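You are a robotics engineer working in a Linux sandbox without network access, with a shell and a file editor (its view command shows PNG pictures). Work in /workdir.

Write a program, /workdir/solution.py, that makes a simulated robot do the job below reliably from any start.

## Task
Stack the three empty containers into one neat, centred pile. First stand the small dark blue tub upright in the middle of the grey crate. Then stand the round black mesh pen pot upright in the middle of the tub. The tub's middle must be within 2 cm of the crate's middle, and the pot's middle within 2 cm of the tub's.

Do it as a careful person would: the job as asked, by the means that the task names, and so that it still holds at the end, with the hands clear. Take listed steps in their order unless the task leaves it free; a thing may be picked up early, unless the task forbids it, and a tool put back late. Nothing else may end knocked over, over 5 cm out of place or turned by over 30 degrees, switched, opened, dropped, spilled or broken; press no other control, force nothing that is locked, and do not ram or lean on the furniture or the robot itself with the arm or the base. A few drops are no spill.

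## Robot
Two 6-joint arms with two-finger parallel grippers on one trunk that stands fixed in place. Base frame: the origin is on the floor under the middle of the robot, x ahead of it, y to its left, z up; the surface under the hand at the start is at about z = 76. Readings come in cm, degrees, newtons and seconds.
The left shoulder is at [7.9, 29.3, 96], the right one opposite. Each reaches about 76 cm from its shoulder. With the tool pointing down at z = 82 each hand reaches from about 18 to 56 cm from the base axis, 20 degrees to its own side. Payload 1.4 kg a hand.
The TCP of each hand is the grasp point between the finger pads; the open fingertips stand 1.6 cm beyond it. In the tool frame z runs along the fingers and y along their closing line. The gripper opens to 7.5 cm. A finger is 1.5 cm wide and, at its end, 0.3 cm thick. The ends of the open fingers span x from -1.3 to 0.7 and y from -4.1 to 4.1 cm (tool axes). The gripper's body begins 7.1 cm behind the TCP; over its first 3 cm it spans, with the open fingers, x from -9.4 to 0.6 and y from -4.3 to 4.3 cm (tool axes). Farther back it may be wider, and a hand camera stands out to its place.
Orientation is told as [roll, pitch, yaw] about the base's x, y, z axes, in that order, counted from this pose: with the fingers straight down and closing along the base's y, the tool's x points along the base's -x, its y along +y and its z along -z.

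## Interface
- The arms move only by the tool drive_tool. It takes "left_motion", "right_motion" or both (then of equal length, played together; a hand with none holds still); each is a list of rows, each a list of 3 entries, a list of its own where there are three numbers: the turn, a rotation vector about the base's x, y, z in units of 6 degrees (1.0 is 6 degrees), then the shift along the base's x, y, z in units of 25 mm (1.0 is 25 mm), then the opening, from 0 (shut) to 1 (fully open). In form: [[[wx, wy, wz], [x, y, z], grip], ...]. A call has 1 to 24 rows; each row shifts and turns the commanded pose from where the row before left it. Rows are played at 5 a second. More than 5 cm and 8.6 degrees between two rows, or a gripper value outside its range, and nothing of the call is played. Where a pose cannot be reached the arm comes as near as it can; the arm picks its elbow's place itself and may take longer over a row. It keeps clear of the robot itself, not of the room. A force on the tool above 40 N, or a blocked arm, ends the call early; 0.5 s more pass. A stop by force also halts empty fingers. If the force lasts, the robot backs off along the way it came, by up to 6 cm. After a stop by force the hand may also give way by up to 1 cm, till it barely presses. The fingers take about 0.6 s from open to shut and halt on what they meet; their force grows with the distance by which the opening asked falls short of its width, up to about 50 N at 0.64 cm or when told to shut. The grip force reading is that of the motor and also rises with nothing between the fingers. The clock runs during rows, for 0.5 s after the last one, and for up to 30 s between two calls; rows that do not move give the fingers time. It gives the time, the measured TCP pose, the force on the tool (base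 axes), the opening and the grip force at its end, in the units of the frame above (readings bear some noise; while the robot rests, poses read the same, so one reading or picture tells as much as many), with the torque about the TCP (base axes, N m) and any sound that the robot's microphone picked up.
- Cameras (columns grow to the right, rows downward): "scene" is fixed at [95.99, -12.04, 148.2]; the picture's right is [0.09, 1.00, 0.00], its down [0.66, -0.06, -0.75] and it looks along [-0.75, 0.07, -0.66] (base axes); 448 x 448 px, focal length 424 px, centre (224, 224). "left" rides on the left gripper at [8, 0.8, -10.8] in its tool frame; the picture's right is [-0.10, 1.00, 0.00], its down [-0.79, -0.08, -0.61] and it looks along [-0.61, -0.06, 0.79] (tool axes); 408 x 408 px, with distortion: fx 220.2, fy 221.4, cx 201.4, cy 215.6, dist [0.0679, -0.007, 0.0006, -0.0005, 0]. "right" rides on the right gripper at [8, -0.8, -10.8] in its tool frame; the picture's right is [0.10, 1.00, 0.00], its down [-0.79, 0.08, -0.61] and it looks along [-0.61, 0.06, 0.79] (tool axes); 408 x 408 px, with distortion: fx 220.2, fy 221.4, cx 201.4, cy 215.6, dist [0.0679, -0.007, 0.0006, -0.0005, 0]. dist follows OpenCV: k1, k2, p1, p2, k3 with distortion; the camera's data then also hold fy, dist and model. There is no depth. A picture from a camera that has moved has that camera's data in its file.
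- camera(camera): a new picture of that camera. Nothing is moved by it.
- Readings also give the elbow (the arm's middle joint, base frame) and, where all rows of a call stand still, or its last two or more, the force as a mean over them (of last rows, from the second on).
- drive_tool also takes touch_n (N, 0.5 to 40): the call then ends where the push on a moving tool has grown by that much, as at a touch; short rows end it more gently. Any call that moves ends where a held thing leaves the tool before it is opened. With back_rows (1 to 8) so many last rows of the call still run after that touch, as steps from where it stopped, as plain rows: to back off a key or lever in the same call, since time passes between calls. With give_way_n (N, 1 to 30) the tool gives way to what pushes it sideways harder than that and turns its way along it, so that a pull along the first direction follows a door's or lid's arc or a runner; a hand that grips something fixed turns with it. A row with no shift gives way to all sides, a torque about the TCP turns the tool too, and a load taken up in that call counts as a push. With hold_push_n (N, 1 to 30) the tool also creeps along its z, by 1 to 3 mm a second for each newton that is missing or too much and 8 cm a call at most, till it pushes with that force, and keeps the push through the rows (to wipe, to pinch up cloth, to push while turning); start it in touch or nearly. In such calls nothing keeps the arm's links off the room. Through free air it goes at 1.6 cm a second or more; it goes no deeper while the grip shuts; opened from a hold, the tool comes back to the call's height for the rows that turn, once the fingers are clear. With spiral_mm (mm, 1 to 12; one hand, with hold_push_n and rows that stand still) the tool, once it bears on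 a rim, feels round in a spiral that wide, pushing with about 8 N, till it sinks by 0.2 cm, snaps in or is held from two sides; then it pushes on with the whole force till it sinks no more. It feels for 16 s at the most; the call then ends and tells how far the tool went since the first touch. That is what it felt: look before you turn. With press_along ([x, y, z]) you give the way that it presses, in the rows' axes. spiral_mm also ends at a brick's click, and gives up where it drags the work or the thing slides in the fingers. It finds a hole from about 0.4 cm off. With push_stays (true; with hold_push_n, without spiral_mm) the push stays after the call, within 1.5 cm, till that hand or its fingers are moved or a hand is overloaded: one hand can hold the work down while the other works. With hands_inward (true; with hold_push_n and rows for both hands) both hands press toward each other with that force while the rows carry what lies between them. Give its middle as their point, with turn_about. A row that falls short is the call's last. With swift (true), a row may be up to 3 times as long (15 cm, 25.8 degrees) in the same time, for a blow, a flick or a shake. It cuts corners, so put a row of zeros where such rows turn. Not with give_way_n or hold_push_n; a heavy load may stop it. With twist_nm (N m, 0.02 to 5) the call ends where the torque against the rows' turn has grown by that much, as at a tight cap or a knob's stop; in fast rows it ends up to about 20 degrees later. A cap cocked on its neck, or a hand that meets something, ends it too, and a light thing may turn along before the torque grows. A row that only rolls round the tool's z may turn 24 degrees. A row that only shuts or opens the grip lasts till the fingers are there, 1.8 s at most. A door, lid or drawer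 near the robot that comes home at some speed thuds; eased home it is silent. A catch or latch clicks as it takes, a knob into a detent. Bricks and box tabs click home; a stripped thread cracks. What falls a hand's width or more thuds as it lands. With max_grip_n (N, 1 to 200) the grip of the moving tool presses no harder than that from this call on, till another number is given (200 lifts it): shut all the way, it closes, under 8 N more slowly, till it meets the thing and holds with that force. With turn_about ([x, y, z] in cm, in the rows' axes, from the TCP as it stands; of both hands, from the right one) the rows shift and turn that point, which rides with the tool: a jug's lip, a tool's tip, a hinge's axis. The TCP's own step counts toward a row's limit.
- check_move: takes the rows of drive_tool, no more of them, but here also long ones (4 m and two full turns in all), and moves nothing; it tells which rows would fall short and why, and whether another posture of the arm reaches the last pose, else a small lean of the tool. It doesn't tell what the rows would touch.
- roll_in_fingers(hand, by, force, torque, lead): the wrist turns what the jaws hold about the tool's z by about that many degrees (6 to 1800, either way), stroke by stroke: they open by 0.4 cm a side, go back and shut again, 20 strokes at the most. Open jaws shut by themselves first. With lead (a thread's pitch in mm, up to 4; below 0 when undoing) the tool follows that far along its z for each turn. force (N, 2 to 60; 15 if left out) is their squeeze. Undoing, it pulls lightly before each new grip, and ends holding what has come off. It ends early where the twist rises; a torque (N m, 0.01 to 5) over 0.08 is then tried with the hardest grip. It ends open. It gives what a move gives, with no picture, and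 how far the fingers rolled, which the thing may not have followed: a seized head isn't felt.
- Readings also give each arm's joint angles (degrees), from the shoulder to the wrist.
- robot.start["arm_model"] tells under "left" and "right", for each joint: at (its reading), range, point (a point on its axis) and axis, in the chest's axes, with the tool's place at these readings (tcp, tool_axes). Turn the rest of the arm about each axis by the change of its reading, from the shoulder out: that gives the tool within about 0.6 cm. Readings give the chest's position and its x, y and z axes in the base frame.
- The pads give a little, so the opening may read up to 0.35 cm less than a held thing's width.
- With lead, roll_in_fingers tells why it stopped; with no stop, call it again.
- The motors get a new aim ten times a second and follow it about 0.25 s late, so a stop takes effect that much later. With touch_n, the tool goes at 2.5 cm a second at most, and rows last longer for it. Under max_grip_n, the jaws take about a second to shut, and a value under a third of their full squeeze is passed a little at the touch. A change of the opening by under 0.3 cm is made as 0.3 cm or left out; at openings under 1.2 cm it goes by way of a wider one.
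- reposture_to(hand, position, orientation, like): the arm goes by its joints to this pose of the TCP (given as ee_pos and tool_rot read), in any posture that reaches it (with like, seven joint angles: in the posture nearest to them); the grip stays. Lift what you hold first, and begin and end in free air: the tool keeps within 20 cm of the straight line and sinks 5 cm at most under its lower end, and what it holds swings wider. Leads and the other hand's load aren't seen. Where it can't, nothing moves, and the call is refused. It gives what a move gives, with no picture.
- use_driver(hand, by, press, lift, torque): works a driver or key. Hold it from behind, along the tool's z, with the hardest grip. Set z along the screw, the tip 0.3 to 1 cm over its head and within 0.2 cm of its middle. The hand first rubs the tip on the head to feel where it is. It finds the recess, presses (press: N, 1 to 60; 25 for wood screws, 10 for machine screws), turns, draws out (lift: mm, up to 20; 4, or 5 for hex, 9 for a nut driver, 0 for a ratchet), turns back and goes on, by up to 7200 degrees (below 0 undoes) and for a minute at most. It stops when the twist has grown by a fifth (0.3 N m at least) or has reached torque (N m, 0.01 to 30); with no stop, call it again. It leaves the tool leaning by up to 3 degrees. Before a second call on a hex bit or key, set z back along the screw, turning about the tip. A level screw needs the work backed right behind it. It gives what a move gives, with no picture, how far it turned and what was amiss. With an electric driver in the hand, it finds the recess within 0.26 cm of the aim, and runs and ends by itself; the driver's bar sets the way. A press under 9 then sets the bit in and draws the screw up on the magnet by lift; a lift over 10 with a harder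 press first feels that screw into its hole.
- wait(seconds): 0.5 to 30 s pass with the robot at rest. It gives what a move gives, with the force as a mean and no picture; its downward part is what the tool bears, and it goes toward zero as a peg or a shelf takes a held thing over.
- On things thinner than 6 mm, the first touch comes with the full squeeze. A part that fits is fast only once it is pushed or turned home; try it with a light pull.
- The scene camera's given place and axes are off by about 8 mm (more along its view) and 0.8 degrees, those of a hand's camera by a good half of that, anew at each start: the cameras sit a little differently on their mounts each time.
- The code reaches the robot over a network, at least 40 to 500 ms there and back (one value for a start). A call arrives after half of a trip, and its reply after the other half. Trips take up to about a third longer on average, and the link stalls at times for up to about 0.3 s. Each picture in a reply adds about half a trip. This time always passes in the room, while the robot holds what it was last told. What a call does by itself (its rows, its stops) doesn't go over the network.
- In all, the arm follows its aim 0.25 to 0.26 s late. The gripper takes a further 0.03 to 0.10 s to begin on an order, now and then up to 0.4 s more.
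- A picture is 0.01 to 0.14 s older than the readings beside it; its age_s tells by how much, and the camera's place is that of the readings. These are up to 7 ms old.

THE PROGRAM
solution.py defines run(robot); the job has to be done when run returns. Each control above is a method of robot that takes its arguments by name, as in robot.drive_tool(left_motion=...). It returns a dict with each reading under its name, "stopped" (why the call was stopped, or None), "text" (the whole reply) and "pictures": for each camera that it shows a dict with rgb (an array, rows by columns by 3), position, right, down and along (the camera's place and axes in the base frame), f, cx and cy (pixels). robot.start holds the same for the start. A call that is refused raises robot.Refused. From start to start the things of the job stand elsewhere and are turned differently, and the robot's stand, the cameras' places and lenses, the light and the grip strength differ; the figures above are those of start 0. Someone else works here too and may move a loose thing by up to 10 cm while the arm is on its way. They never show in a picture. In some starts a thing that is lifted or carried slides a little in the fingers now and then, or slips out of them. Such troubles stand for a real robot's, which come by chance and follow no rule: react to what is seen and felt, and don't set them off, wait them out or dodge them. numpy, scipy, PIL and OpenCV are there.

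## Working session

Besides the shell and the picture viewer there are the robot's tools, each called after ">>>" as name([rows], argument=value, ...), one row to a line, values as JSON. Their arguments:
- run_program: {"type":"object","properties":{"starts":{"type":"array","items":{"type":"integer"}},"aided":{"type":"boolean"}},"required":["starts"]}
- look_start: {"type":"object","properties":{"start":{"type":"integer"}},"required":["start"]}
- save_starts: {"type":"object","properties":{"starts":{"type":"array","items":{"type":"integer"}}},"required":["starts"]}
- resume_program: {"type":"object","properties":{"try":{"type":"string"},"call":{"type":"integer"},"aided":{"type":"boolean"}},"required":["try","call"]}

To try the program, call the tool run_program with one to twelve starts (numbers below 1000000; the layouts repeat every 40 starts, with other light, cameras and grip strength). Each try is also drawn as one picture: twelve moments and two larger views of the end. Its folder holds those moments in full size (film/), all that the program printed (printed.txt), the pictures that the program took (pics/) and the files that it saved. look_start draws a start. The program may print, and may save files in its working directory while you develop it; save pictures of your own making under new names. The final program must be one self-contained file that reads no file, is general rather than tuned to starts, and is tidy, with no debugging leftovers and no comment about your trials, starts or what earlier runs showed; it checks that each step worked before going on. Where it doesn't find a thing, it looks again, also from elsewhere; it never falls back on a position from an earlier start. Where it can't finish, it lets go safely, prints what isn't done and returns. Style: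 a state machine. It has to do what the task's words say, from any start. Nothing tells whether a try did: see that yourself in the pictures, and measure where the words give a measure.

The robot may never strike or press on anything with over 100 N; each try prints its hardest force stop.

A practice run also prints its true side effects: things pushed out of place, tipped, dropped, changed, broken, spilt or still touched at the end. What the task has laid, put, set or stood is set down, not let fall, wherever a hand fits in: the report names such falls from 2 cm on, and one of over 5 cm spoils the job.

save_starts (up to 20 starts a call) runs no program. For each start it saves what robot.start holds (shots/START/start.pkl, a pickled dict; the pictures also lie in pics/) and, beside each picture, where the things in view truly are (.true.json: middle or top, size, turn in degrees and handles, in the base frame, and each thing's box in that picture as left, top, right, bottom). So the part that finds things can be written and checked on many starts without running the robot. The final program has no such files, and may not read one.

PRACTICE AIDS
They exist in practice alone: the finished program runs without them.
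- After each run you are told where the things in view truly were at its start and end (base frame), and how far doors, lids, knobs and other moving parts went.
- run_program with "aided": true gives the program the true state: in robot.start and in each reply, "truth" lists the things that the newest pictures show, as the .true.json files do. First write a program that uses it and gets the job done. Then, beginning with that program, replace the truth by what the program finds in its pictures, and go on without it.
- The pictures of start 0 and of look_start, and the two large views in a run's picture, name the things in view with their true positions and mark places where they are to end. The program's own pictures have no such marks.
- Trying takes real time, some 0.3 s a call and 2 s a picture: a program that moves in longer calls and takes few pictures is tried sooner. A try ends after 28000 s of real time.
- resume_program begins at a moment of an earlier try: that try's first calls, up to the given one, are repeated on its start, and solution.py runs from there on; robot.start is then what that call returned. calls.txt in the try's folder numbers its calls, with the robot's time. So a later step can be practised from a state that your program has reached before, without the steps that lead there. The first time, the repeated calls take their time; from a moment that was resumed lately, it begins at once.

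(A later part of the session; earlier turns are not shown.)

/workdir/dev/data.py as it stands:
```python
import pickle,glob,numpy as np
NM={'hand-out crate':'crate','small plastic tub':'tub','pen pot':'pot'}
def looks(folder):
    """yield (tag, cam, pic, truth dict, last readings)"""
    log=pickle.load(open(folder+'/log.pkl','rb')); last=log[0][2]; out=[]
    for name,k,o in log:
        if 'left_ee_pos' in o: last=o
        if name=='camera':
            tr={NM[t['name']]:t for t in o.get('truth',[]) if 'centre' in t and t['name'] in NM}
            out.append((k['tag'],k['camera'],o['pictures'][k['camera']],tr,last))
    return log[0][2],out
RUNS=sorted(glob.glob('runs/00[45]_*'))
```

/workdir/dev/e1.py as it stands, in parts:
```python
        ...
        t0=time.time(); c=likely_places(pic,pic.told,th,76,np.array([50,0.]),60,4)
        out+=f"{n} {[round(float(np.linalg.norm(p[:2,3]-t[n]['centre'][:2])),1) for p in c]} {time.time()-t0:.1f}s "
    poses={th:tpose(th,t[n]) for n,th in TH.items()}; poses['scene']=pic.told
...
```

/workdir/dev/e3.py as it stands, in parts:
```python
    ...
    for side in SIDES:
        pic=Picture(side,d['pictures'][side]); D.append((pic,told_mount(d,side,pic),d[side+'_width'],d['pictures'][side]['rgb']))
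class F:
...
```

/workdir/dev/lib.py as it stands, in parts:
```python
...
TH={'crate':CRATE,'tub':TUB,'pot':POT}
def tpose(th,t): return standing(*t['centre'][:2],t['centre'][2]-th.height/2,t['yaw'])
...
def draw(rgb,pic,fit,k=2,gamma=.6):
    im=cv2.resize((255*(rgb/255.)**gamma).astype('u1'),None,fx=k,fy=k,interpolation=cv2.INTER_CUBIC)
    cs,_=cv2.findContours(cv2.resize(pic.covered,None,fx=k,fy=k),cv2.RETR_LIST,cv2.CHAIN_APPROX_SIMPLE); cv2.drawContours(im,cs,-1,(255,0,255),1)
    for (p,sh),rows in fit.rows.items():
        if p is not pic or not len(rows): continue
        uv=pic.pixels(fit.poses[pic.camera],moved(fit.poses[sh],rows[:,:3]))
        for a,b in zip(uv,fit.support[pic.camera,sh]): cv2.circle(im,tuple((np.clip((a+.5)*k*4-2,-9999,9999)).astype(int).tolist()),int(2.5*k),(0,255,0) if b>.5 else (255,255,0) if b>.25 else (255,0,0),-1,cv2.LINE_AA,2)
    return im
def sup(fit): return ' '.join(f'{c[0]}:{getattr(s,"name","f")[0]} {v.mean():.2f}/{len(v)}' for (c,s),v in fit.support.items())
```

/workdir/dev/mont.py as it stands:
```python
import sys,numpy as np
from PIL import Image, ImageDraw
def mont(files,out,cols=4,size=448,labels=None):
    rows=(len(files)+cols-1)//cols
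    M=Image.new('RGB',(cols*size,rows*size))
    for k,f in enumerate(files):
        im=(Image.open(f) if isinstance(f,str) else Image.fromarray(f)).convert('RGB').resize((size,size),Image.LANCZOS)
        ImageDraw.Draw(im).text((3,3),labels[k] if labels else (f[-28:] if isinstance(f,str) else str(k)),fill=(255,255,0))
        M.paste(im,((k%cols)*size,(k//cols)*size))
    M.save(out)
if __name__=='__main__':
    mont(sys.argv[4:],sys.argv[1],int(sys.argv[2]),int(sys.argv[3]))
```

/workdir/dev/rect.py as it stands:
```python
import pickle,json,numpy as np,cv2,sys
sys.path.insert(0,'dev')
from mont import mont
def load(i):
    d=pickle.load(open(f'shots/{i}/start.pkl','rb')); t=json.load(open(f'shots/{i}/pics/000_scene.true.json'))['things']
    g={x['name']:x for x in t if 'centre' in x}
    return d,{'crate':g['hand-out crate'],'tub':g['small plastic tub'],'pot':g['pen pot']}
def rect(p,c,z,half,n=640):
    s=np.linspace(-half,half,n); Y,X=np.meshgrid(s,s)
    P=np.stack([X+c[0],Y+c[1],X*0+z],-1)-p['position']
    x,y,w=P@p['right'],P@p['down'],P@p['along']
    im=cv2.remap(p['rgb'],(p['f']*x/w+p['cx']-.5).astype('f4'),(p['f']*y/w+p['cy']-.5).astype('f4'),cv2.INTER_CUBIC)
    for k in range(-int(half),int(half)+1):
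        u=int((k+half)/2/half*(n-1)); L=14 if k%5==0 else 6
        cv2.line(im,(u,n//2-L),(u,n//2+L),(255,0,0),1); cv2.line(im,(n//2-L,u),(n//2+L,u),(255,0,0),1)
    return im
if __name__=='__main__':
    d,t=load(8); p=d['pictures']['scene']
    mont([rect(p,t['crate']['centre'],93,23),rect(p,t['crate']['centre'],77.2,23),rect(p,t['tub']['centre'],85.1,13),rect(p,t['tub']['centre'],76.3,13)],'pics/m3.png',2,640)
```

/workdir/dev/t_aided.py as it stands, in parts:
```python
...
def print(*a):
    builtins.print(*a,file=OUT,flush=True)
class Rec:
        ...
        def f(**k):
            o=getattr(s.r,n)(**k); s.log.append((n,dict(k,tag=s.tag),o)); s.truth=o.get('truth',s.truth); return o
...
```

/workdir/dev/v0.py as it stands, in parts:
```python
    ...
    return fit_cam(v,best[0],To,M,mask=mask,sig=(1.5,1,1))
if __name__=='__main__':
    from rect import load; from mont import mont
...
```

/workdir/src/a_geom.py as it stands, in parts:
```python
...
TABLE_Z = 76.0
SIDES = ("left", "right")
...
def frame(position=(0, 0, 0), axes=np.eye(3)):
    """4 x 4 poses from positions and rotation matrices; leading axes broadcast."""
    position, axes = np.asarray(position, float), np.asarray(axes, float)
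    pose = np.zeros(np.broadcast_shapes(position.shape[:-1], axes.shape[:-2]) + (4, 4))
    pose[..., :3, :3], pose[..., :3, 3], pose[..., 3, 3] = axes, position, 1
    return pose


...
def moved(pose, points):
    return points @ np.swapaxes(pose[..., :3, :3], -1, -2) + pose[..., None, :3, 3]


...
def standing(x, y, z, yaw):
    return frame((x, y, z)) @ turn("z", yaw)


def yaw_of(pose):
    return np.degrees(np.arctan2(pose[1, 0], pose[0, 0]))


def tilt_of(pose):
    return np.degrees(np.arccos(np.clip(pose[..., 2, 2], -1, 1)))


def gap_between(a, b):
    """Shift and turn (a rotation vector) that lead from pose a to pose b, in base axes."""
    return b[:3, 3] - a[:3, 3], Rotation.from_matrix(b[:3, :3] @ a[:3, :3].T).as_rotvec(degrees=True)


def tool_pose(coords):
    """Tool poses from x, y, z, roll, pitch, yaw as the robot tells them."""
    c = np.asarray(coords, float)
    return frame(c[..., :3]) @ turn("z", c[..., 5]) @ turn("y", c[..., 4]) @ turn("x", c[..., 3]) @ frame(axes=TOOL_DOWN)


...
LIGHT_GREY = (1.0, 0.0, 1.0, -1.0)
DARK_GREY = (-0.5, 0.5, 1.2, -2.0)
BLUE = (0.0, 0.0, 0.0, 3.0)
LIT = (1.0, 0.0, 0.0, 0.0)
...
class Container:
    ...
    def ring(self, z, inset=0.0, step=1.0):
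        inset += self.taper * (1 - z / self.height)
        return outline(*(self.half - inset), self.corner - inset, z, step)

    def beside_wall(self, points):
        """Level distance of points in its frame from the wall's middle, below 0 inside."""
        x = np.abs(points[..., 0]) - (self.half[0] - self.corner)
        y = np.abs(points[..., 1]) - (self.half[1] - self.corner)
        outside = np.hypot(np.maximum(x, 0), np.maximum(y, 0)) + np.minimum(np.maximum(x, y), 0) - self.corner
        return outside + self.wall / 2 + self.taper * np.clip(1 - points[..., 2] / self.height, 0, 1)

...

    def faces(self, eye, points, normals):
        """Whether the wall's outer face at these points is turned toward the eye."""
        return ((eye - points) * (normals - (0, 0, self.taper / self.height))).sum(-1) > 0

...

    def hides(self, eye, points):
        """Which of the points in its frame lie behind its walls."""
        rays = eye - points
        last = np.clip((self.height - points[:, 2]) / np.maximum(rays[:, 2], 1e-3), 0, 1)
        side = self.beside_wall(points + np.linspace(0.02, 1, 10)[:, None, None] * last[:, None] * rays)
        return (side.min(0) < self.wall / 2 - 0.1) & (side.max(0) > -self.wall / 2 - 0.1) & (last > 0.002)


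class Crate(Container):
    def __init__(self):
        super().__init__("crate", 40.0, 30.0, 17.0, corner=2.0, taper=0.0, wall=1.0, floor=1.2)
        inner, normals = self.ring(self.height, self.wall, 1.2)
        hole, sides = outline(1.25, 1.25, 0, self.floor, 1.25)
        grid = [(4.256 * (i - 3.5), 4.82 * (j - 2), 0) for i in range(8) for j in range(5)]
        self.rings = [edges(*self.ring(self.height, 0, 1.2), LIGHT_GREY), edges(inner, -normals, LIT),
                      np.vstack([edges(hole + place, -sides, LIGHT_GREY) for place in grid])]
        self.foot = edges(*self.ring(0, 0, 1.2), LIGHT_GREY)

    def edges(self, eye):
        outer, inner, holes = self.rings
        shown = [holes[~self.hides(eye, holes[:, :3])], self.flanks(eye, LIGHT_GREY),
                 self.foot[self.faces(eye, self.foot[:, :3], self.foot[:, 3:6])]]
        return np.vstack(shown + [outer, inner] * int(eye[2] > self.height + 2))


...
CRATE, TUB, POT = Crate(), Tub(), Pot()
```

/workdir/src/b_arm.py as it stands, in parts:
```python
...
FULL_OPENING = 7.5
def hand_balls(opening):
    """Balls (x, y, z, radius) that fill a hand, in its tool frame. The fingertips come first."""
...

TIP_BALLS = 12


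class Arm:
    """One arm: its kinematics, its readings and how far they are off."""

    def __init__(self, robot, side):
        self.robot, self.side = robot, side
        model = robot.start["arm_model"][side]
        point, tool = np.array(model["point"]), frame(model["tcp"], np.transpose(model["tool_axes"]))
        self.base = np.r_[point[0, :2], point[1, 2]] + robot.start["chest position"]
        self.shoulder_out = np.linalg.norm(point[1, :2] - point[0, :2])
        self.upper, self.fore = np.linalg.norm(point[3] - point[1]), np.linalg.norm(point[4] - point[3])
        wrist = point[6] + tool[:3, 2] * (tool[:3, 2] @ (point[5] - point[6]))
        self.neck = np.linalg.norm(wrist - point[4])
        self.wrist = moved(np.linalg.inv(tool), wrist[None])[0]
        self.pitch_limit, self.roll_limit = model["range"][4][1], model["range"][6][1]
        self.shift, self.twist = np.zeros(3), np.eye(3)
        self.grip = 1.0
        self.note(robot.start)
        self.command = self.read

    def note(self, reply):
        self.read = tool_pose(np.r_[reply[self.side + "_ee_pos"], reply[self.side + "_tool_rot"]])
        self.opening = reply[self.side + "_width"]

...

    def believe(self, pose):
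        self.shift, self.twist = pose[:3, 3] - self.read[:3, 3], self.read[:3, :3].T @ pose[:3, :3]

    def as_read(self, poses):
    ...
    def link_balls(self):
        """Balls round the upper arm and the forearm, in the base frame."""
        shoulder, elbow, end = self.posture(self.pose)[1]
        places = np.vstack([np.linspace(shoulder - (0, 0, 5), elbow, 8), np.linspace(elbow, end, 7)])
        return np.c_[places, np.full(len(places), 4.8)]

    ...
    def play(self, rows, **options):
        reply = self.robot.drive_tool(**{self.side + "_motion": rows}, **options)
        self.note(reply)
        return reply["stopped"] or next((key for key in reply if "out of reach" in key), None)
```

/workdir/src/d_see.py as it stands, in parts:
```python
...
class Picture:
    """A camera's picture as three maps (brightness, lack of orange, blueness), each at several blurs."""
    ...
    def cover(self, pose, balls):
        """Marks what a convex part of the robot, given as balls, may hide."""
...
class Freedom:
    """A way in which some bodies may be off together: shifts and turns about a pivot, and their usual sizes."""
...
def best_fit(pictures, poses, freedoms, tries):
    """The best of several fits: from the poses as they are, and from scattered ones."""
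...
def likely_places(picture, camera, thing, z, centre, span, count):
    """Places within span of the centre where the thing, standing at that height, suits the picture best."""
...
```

View /workdir/pics/m.png

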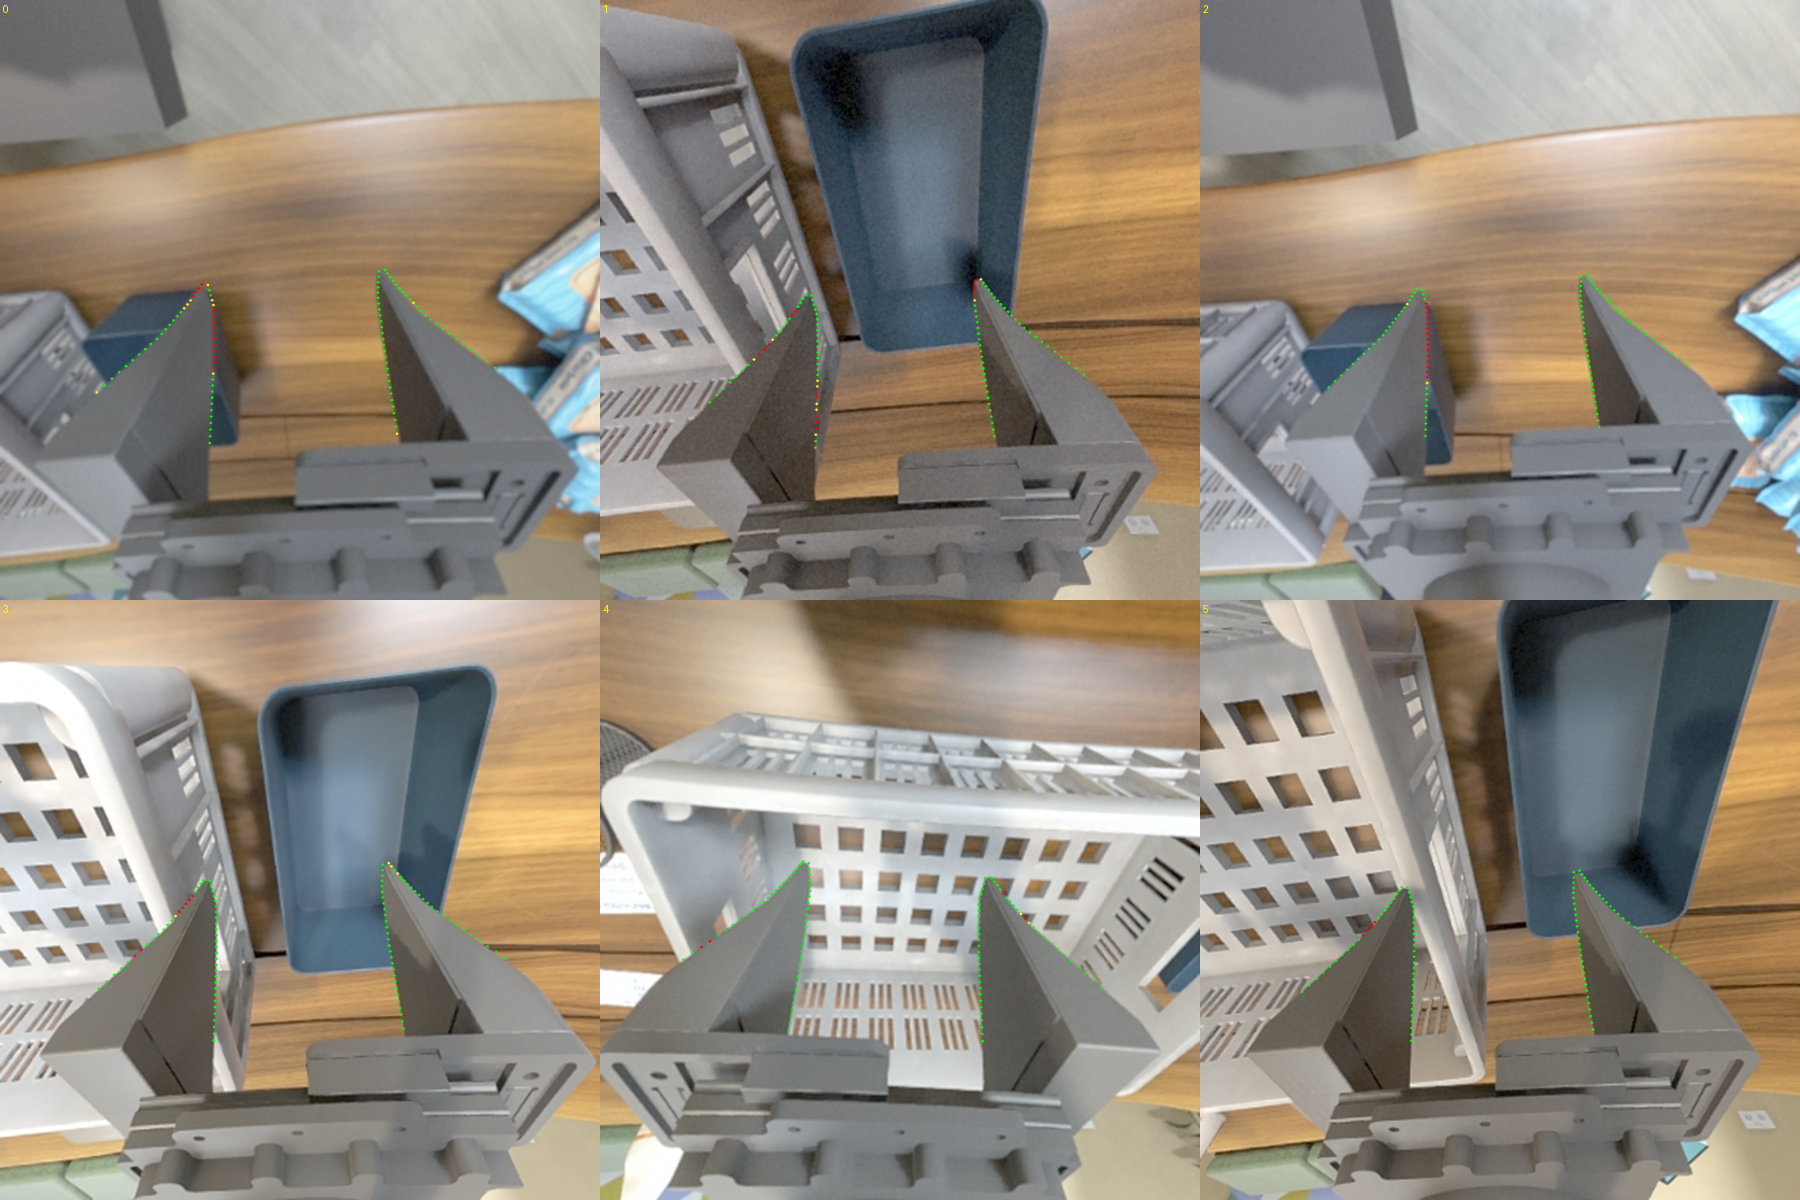

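```bash
cd /workdir && export OMP_NUM_THREADS=1 OPENBLAS_NUM_THREADS=1 && python - <<'EOF'
s=open('src/a_geom.py').read()
s=s.replace("BLUE = (0.0, 0.0, 0.0, 3.0)","DARK_BLUE = (-0.25, 0.25, 1.0, 1.2)").replace(" BLUE)"," DARK_BLUE)")
s=s.replace("self.foot = edges(*self.ring(0, 0, 1.2), LIGHT_GREY)","self.foot = edges(*self.ring(0, 0.4, 1.2), LIGHT_GREY)")
open('src/a_geom.py','w').write(s)
s=open('src/b_arm.py').read()
s=s.replace('''TIP_BALLS = 12
''','''TIP_BALLS = 12


class Fingers:
    """The fingers as the hand's own camera sees them, in the tool frame."""

    INNER = np.array([(0.55, 0, 1.47), (-0.73, 0, 1.37), (-2.23, 0, -0.5), (-4.12, 0, -3.5)])
    OUTER = np.array([(0.55, 0.18, 1.47), (0.55, 0.42, 0), (0.55, 0.94, -2), (0.55, 2.04, -4.5)])
    ROOT = np.array([(0.55, 3.1, -6.6), (-6.3, 0, -7)])

    def __init__(self, opening):
        self.hulls, pieces = [], []
        for mirror in np.array([(1, 1, 1), (1, -1, 1)]):
            inner, outer, root = ((part + (0, opening / 2, 0)) * mirror for part in (self.INNER, self.OUTER, self.ROOT))
            self.hulls.append(np.c_[np.vstack([inner, outer, root]), np.full(10, 0.22)])
            for line, outward in ((inner, (0, -1, 0.3)), (outer, (0, 1, 0.3))):
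                for a, b in zip(line, line[1:]):
                    length = np.linalg.norm(b - a)
                    points = np.linspace(a, b, int(4 * length) + 2)[1:-1]
                    pieces.append(edges(points, mirror * outward, DARK_GREY, (b - a) / length))
        self.rows = np.vstack(pieces)

    def edges(self, eye):
        return self.rows
''')
s=s.replace('''        self.grip = 1.0
''','''        self.grip, self.mount, self.travel = 1.0, None, np.inf
''')
s=s.replace('''    def believe(self, pose):
''','''    def believe(self, pose):
        self.travel = 0.0
''')
s=s.replace('''        self.note(reply)
        return reply''','''        before = self.read
        self.note(reply)
        self.travel += np.linalg.norm(np.concatenate(gap_between(before, self.read)) * (1, 1, 1, 0.3, 0.3, 0.3))
        return reply''')
open('src/b_arm.py','w').write(s)
EOF
cat > src/e_world.py <<'EOF'


def placed(pose, balls):
    return np.c_[moved(pose, balls[:, :3]), balls[:, 3]]


class World:
    """What is believed about the arms, the cameras and the containers, and the looking that keeps it true."""

    def __init__(self, robot):
        self.robot = robot
        self.arms = {side: Arm(robot, side) for side in SIDES}
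        self.places = {}  # the poses of the containers that stand somewhere
        self.held = None  # the arm, the container and its pose in the tool frame
        self.scene, self.scene_doubt = Picture("scene", robot.start["pictures"]["scene"]).told, 1.0
        self.fit = None

    def calibrate(self, arm, shots):
        """Finds how the hand's camera sits on its mount from pictures (each with the tool's reading) of the open fingers."""
        pictures = [Picture(arm.side, data) for data, _ in shots]
        mount = np.linalg.inv(shots[0][1]) @ pictures[0].told
        freedom = Freedom([arm.side], mount, (0.3, 0.3, 0.5), 0.5)
        arm.mount = best_fit(pictures, {arm.side: mount, Fingers(FULL_OPENING): np.eye(4)}, [freedom], 6).poses[arm.side]

    def camera_pose(self, camera):
        return self.scene if camera == "scene" else self.arms[camera].pose @ self.arms[camera].mount

    def picture(self, camera):
        """A new picture, with what the robot hides marked in it."""
        picture, pose = Picture(camera, self.robot.camera(camera=camera)["pictures"][camera]), self.camera_pose(camera)
        for side, arm in self.arms.items():
            if side == camera:
                hulls = Fingers(arm.opening).hulls + [np.array([(0.6, y, z, 0.2) for y in (-7, 7) for z in (-6.6, -9)])]
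                parts = [placed(arm.pose, hull) for hull in hulls]
                picture.covered[int(0.8 * picture.size[1]):] = 1
            else:
                hand, links = placed(arm.pose, hand_balls(arm.opening) + (0, 0, 0, 0.7)), arm.link_balls()
                parts = [hand[:-6], hand[-6:], links[:8], links[8:], np.vstack([links[-1], hand[-8]])]
            for part in parts:
                picture.cover(pose, part)
        return picture

    def floor_under(self, thing, point):
        """The height at which a container would stand at that point."""
        levels = [place[2, 3] + other.floor for other, place in self.places.items()
                  if other.half[0] > thing.half[0] and other.beside_wall(moved(np.linalg.inv(place), point[None]))[0] < 0]
        return max(levels, default=TABLE_Z)

    def solve(self, pictures, places, loose, tries):
        """Fits the cameras and the containers to the pictures; the loose ones may be well off their places."""
        poses, freedoms = dict(places), []
        for thing, place in places.items():
            size = 3 if thing in loose else 1
            freedoms.append(Freedom([thing], place, np.array([0.3, 0.3, 0]) * size, (0, 0, size * (thing is not POT))))
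        riders = {picture.camera: [picture.camera] for picture in pictures}
        poses.update({camera: self.camera_pose(camera) for camera in riders})
        if self.held:
            arm, thing, hold = self.held
            poses[thing] = arm.pose @ hold
            freedoms.append(Freedom([thing], arm.pose, (0.6, 0.2, 0.6), (1.5, 5, 1.5)))
            riders.setdefault(arm.side, []).append(thing)
        for name, bodies in riders.items():
            if name == "scene":
                freedoms.append(Freedom(bodies, self.scene, self.scene_doubt * np.array([0.6, 0.6, 1.2]), 0.6 * self.scene_doubt))
            else:
                arm = self.arms[name]
                doubt = min(0.3 + arm.travel / 25, 1)
                poses[name + " tool"] = arm.pose
                freedoms.append(Freedom(bodies + [name + " tool"], arm.pose, 0.8 * doubt, 2.5 * doubt))
        return best_fit(pictures, poses, freedoms, tries)

    def evidence(self, fit, thing):
        """How many of the thing's edge points the pictures should show, and the share that they do show."""
        supports = np.concatenate([[]] + [support for (_, shape), support in fit.support.items() if shape is thing])
        return len(supports), supports.sum() / max(len(supports), 1)

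    def seek(self, pictures, fit, thing):
        """Tries the thing at the places that suit it best: near its last place if there is one, else anywhere."""
        places = {other: fit.poses[other] for other in self.places}
        last, tried = places.get(thing), []
        if last is None:
            centre, span = np.array([48.0, 0.0]), 65
            levels = {TABLE_Z} | {self.floor_under(thing, place[:3, 3]) for place in places.values()}
        else:
            centre, span, levels, tried = last[:2, 3], 14, {last[2, 3]}, [last]
        best, to_beat = fit, fit.score + 4
        for picture in pictures:
            for level in levels:
                for place in likely_places(picture, fit.poses[picture.camera], thing, level, centre, span, 3):
                    if any(thing.same_place(place, other) for other in tried):
                        break
                    if abs(self.floor_under(thing, place[:3, 3]) - level) < 0.1:
                        tried.append(place)
                        trial = self.solve(pictures, {**self.places, thing: place}, [thing], 2)
                        if trial.score > to_beat:
                            best, to_beat = trial, trial.score
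        return best

    def look(self, cameras, seek=()):
        """Brings the beliefs up to date from new pictures. Things named in seek are searched for afresh."""
        pictures = [self.picture(camera) for camera in cameras]
        fit = self.solve(pictures, self.places, (), 5)
        for thing in seek:
            fit = self.seek(pictures, fit, thing)
            if thing in fit.poses:
                self.places[thing] = fit.poses[thing]
        self.fit, self.pictures = fit, pictures
        self.places = {thing: fit.poses[thing] for thing in self.places}
        if "scene" in cameras:
            self.scene, self.scene_doubt = fit.poses["scene"], 0.15
        for side, arm in self.arms.items():
            if side in cameras:
                arm.believe(fit.poses[side + " tool"])
        if self.held:
            arm, thing, _ = self.held
            self.held = arm, thing, np.linalg.inv(arm.pose) @ fit.poses[thing]
EOF
python - <<'EOF'
s=open('/workdir/src/a_geom.py').read()
s=s.replace('''    def faces(self''','''    def same_place(self, a, b, within=1.2):
        twist = (yaw_of(a) - yaw_of(b) + 90) % 180 - 90 if len(self.yaws) > 1 else 0
        return np.linalg.norm(a[:3, 3] - b[:3, 3]) < within and abs(twist) < 4 * within

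    def faces(self''')
open('/workdir/src/a_geom.py','w').write(s)
EOF
cat > dev/e4.py <<'EOF'
from lib import *
class Fake:
    def __init__(s,st): s.start=st; s.pics={}
    def camera(s,camera): return {'pictures':{camera:s.pics[camera]}}
def replay(folder,quiet=False):
    st,L=looks(folder); R=Fake(st); w=World(R); groups=[]
    for tag,cam,data,tr,rd in L:
        if not groups or groups[-1][0]!=tag: groups.append([tag,{},{},rd])
        groups[-1][1][cam]=data; groups[-1][2].update(tr)
    ims=[];lab=[];rows=[]
    for tag,pics,tr,rd in groups:
        if tag=='start': continue
        R.pics=pics; t0=time.time()
        for s,a in w.arms.items():
            b=a.read; a.note(rd); a.travel+=np.linalg.norm(np.concatenate(gap_between(b,a.read))*(1,1,1,.3,.3,.3))
        k=tag.split(); th=TH.get(k[-1]); arm=w.arms['left' if th is TUB else 'right']; cams=list(pics); seek=[]
        if tag=='survey':
            for s,a in w.arms.items(): w.calibrate(a,[(st['pictures'][s],tool_pose(np.r_[st[s+'_ee_pos'],st[s+'_tool_rot']])),(pics[s],a.read)])
            w.look(['scene'],[CRATE]); seek=[TUB,POT]
        elif k[0] in('pre','pre3','verify'): seek=[th]
        elif k[0]=='lift': w.held=(arm,th,np.linalg.inv(last)@w.places.pop(th))
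        elif k[0]=='up':
            p=last@w.held[2]; w.held=None; w.places[th]=standing(*p[:2,3],w.floor_under(th,p[:3,3]),yaw_of(p))
        w.look(cams,seek); last=arm.pose; f=w.fit
        e={n:f.poses[t][:3,3]+f.poses[t][:3,2]*t.height/2-tr[n]['centre'] for n,t in TH.items() if n in tr and t in f.poses}
        if 'crate' in e: c=f.poses[CRATE][:3,3]+(0,0,8.5)-tr['crate']['centre']; rows.append((tag,th,e,c))
        if not quiet: print(f'{tag:11s}',*[f'{n[0]}{(v-c*(n!="crate")).round(1).tolist()}' for n,v in e.items() if th is None or TH[n] is th],'tilt %.0f/%s'%(tilt_of(f.poses[th]),tr[th.name]['tilt']) if w.held and th.name in tr else '','h',arm.shift.round(1).tolist(),Rotation.from_matrix(arm.twist).as_rotvec(degrees=True).round(1).tolist(),sup(f),f'{time.time()-t0:.1f}s')
        for p in w.pictures:
            if p.camera!='scene' or tag=='survey': ims.append(draw(pics[p.camera]['rgb'],p,f)); lab.append(tag)
    return ims,lab,rows
if __name__=='__main__':
    ims,lab,rows=replay(sys.argv[1]); pickle.dump((ims,lab),open('/tmp/ims.pkl','wb'))
    k=[i for i,l in enumerate(lab) if l.split()[0] in('survey','pre','over','hover','verify','up')]
    mont([ims[i] for i in k][:16],'pics/m.png',4,480,[lab[i] for i in k])
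EOF
python dev/e4.py runs/005_start19
```

```text
survey      c[-0.6, -1.2, 0.0]  h [-0.9, -1.0, -0.4] [-1.2, 4.6, -2.1] s:c 0.78/388 l:c 0.41/94 r:c 0.59/385 26.0s
pre tub      h [-1.0, -0.0, 0.2] [0.6, 0.8, 3.8] l:c 0.62/50 3.7s
pre3 tub    t[-0.7, 1.2, 0.0]  h [-1.3, 0.0, 0.3] [0.2, 0.9, 3.6] l:c 0.63/23 l:t 0.61/106 3.8s
down tub    t[-0.7, 1.2, 0.0]  h [-1.2, 0.2, 0.0] [1.5, 0.7, 3.6] l:c 0.52/9 l:t 0.62/98 0.2s
lift tub    t[-0.8, 0.5, -0.7] tilt 2/2 h [-1.2, -0.4, -0.6] [0.5, 1.3, 3.0] l:c 0.56/8 l:t 0.82/59 s:c 0.79/388 s:t 0.64/180 0.4s
hover tub   t[-1.4, 0.5, -1.0] tilt 3/1 h [-1.6, -0.4, -0.9] [0.1, 1.8, 2.8] l:c 0.36/9 l:t 0.78/59 s:c 0.79/388 s:t 0.67/174 0.4s
set tub     t[-1.1, 0.6, -1.0] tilt 2/1 h [-1.6, -0.3, -0.9] [-0.0, 1.8, 2.5] l:c 0.43/8 l:t 0.80/58 0.1s
up tub      t[-0.3, 0.2, 0.0]  h [-1.5, -0.5, 0.1] [0.6, 0.8, 2.1] l:c 0.59/16 l:t 0.91/67 s:c 0.78/388 s:t 0.53/186 0.4s
pre tub     t[-0.3, 0.3, 0.0]  h [-1.5, -0.5, 0.1] [-0.2, 1.0, 2.8] l:c 0.89/27 l:t 0.90/73 0.6s
pre3 tub    t[-0.3, 0.4, 0.0]  h [-1.5, -0.5, 0.1] [-0.2, 1.1, 2.8] l:c 0.97/20 l:t 0.92/71 0.6s
down tub    t[-0.3, 0.6, 0.0]  h [-1.5, -0.4, 0.0] [-0.1, 0.9, 2.8] l:c 0.93/14 l:t 0.91/59 0.1s
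lift tub    t[-0.8, 0.4, -0.6] tilt 2/2 h [-1.7, -0.5, -0.4] [0.2, 1.4, 2.7] l:c 0.93/19 l:t 0.89/36 s:c 0.77/388 s:t 0.70/149 0.4s
over tub    t[-0.3, 0.2, -0.2] tilt 9/9 h [-1.0, -0.8, -0.6] [-0.9, 0.6, 2.0] l:c 0.66/194 l:t 0.89/35 s:c 0.73/273 s:t 0.57/194 0.4s
hover tub   t[0.1, 0.0, -0.4] tilt 0/1 h [-0.5, -0.8, -0.7] [-0.3, 0.6, 2.0] l:c 0.35/95 l:t 0.90/35 s:c 0.75/283 s:t 0.77/121 0.4s
set tub     t[0.2, -0.1, -0.2] tilt 1/1 h [-0.5, -0.9, -0.4] [-0.4, 0.6, 2.2] l:c 0.33/99 l:t 0.93/35 0.4s
up tub      t[0.3, 0.1, 0.0]  h [-0.4, -0.8, -0.3] [-0.1, 1.5, 2.1] l:c 0.38/108 l:t 0.78/64 s:c 0.74/280 s:t 0.78/76 1.1s
verify tub  t[0.1, 0.1, 0.0]  h [-0.8, -1.0, -0.3] [-0.1, 0.6, 2.1] l:c 0.56/346 l:t 0.43/195 s:c 0.75/319 s:t 0.64/85 1.3s
pre pot     p[0.1, -1.6, 0.0]  h [-0.0, -1.1, -0.2] [-4.1, 2.3, 1.7] r:c 0.31/51 r:p 0.52/187 1.1s
pre3 pot    p[0.2, -1.7, 0.0]  h [-0.0, -1.2, -0.1] [-4.4, 2.1, 1.7] r:c 0.24/53 r:p 0.53/190 0.2s
down pot    p[0.2, -1.4, 0.0]  h [-0.1, -1.4, -0.1] [-4.2, 0.9, 1.9] r:c 0.40/31 r:p 0.53/178 0.2s
lift pot    p[0.4, -1.6, 0.2] tilt 2/2 h [-0.1, -1.6, 0.1] [-4.1, 0.2, 1.1] r:c 0.48/51 r:p 0.59/151 s:c 0.77/319 s:t 0.80/83 s:p 0.20/136 0.6s
over pot    p[1.0, 0.3, 0.5] tilt 3/7 h [-0.0, -2.0, 0.3] [-5.5, 3.1, -0.2] r:c 0.28/237 r:t 0.54/112 r:p 0.48/152 s:c 0.77/307 s:t 0.62/83 s:p 0.61/169 0.9s
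hover pot   p[0.7, 0.3, -0.1] tilt 3/5 h [-0.3, -2.2, -0.3] [-3.9, 4.5, -1.0] r:c 0.42/141 r:t 0.62/60 r:p 0.48/152 s:c 0.77/278 s:t 0.74/75 s:p 0.61/120 0.7s
set pot     p[0.6, 0.2, -0.3] tilt 2/3 h [-0.3, -2.2, -0.1] [-3.5, 3.3, -1.0] r:c 0.38/128 r:t 0.73/58 r:p 0.47/153 0.3s
up pot      p[1.0, 0.0, 0.0]  h [-0.4, -2.5, -0.3] [-0.8, 2.3, -0.2] r:c 0.29/153 r:t 0.62/74 r:p 0.29/191 s:c 0.76/293 s:t 0.54/117 s:p 0.76/127 0.8s
verify pot  p[0.7, 0.1, 0.0]  h [-0.2, -1.8, -0.8] [-0.5, 4.8, -2.4] r:c 0.58/310 r:t 0.59/161 r:p 0.45/181 s:c 0.76/320 s:t 0.42/132 s:p 0.79/128 1.2s
```

View /workdir/pics/m.png

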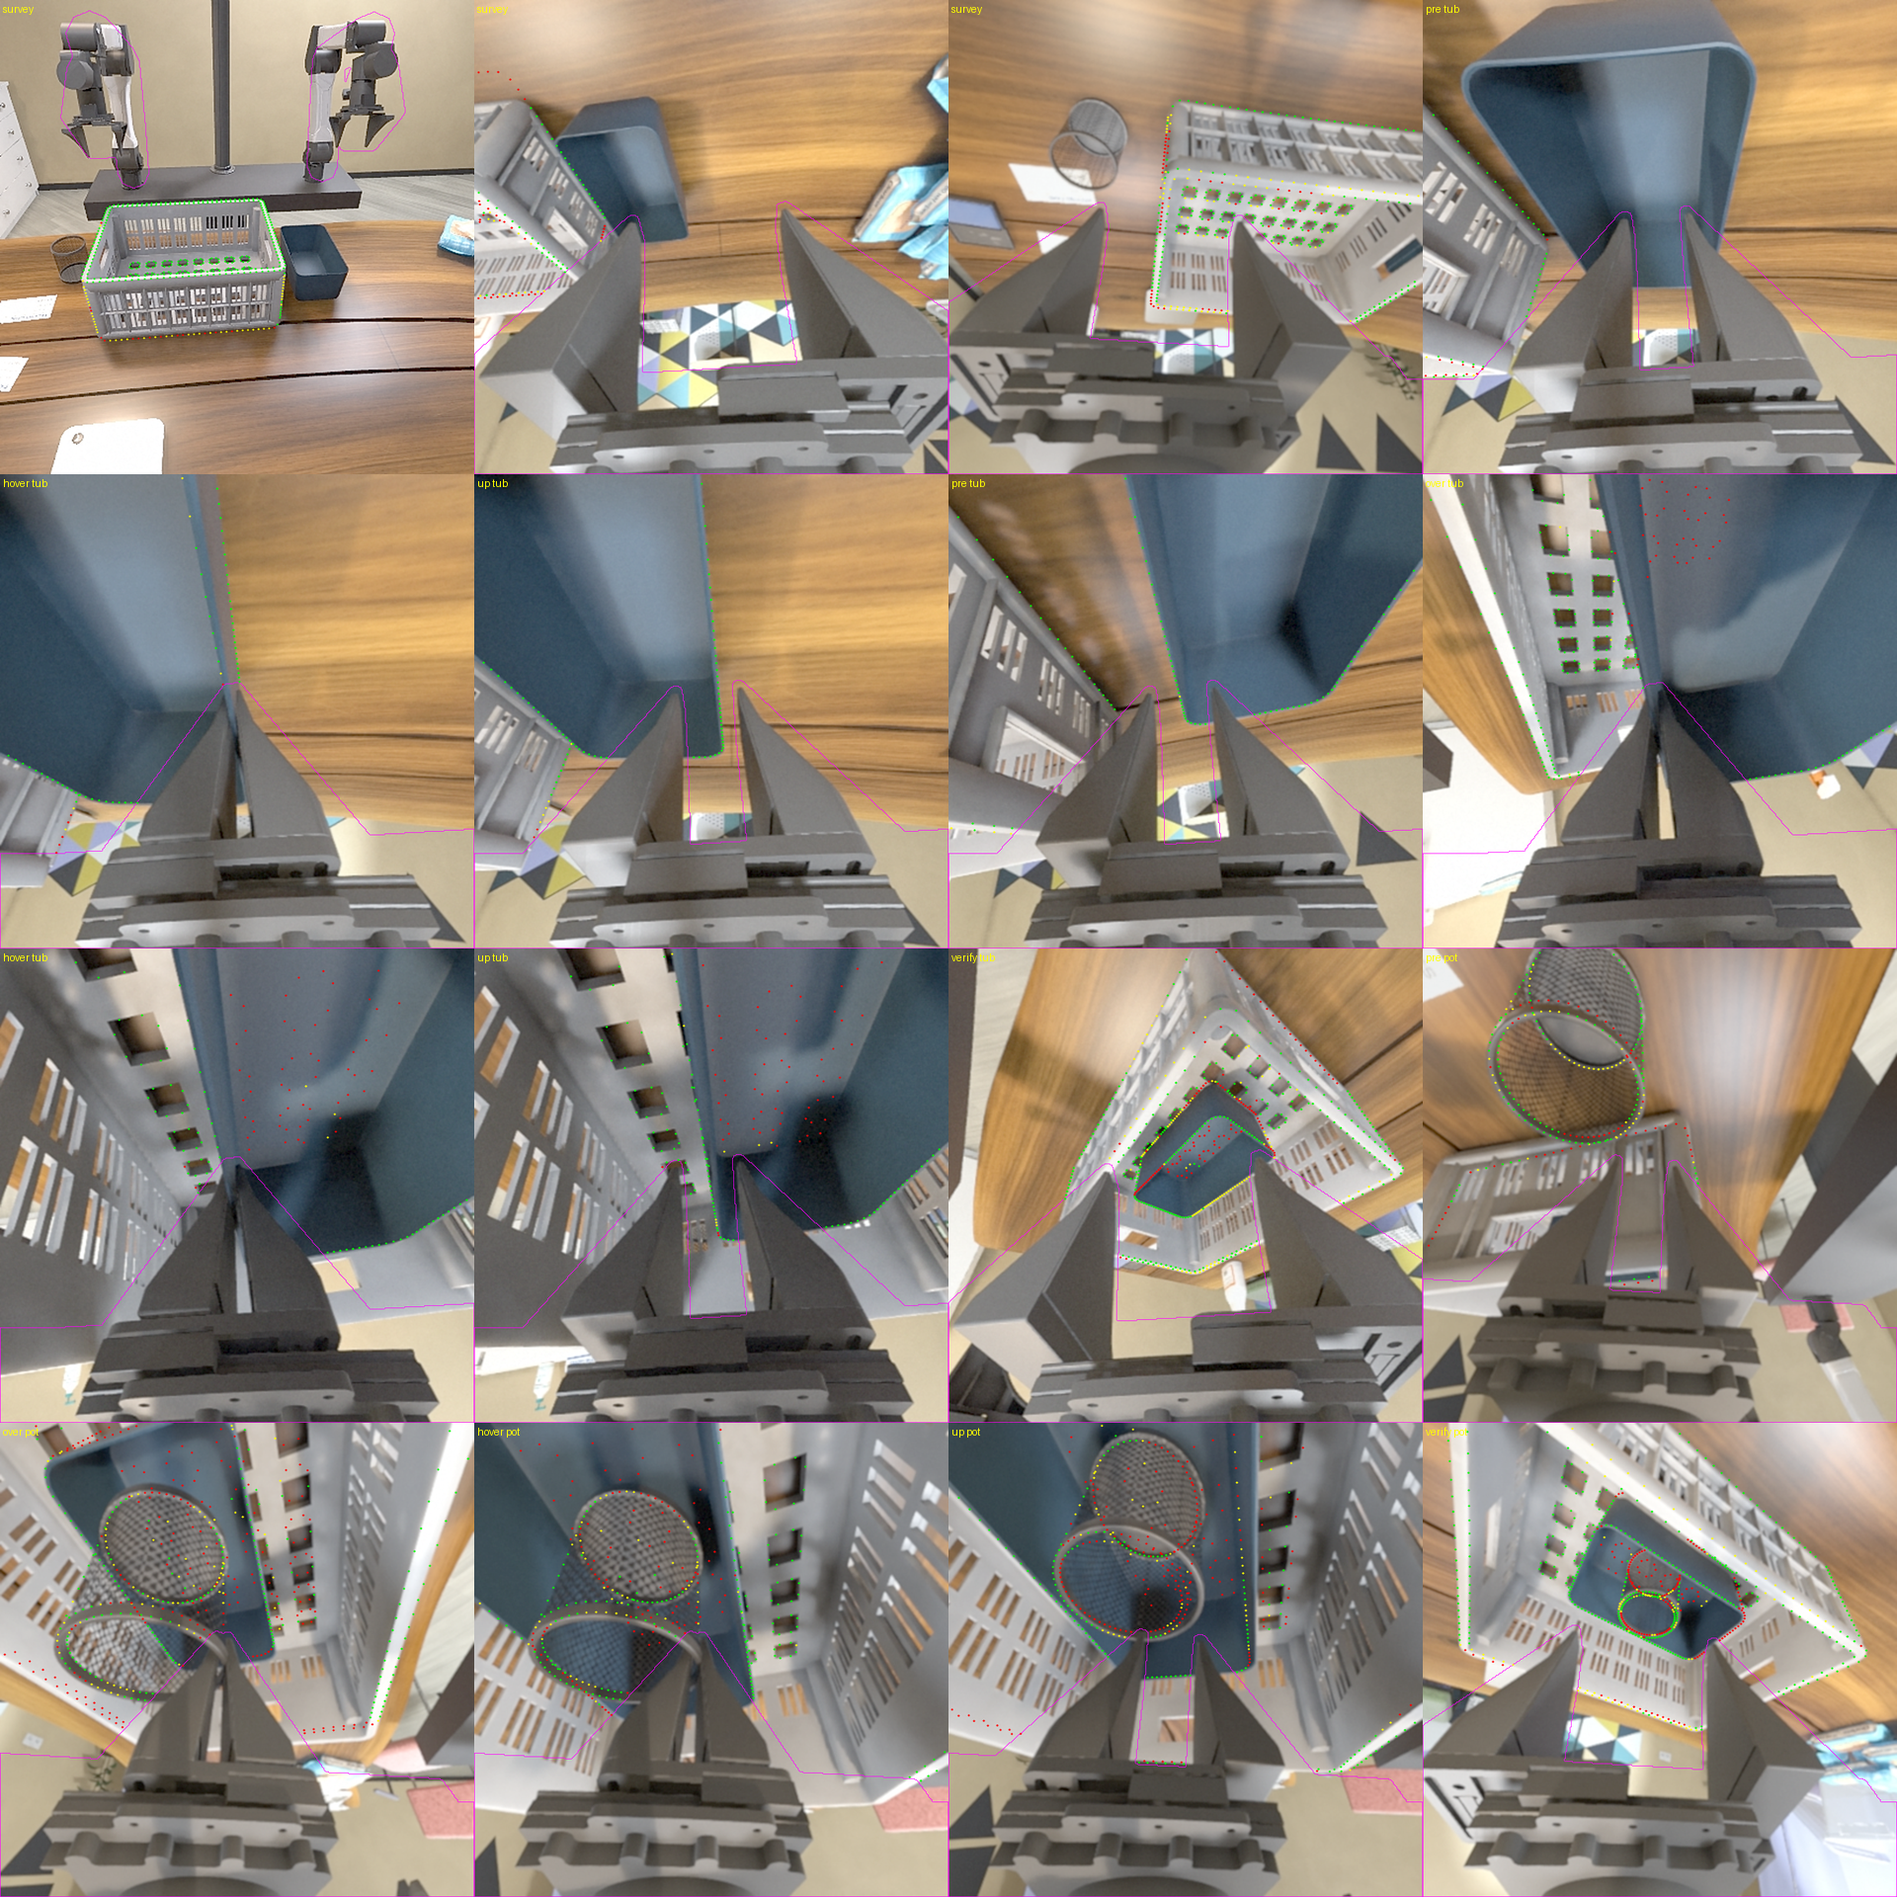

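```bash
cd /workdir && export OMP_NUM_THREADS=1 OPENBLAS_NUM_THREADS=1 && python - <<'EOF'
s=open('src/a_geom.py').read()
old=s[s.index('    def hides('):s.index('class Crate')]
s=s.replace(old,'''    def hides(self, eye, points):
        """Which of the points in its frame lie behind its walls or under its floor."""
        rays = eye - points
        first, last = (np.clip((z - points[:, 2]) / np.maximum(rays[:, 2], 1e-3), 0, 1) for z in (0, self.height))
        side = self.beside_wall(points + np.linspace(first, last, 10)[..., None] * rays)
        meets, leaves = side.min(0) < self.wall / 2 - 0.1, side.max(0) > -self.wall / 2 - 0.1
        return meets & (leaves | (points[:, 2] < 0.1)) & (last > 0.002)


''')
open('src/a_geom.py','w').write(s)
EOF
cat > dev/e5.py <<'EOF'
from lib import *
from e4 import Fake
for folder in RUNS[1:6]:
    st,L=looks(folder); R=Fake(st); w=World(R); tr={}
    for tag,cam,data,t,rd in L:
        tr.update(t); R.pics[cam]=data
        for a in w.arms.values(): a.note(rd)
        if tag=='survey' and cam!='scene': w.calibrate(w.arms[cam],[(data,w.arms[cam].read)])
        if tag.startswith('verify') and cam!='scene':
            pic=w.picture(cam); pl={TH[n]:tpose(TH[n],v) for n,v in tr.items()}; f0=pic.focal.copy(); out=[]
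            a=w.arms[cam]; a.travel=99
            for z in (.94,.96,.98,1,1.02,1.04,1.06):
                pic.focal=f0*z; f=w.solve([pic],pl,(),12); out.append(round(f.score))
            m=np.linalg.inv(pic.told)@a.read@a.mount
            print(folder,cam,out,'mount',m[:3,3])
EOF
python dev/e5.py
```

```text
runs/005_start1 left [131, 146, 170, 193, 187, 174, 162] mount [ 0.15  0.10 -0.19]
runs/005_start1 right [130, 152, 176, 198, 203, 184, 160] mount [ 0.10 -0.50  0.10]
runs/005_start16 left [142, 157, 182, 209, 203, 185, 168] mount [-0.35 -0.13 -0.22]
runs/005_start16 right [176, 198, 222, 241, 243, 218, 152] mount [-0.53 -0.15 -0.26]
runs/005_start19 left [89, 103, 124, 138, 136, 126, 104] mount [0.01 0.23 1.18]
runs/005_start19 right [111, 123, 146, 164, 174, 159, 139] mount [0.61 0.32 0.05]
runs/005_start22 left [111, 132, 156, 166, 161, 150, 138] mount [0.26 0.47 0.47]
runs/005_start22 right [139, 136, 178, 192, 198, 192, 176] mount [-0.09  0.19 -0.17]
runs/005_start27 left [106, 106, 139, 159, 163, 147, 121] mount [0.37 0.05 0.15]
runs/005_start27 right [115, 134, 157, 174, 173, 158, 155] mount [-0.29  0.04  0.94]
```

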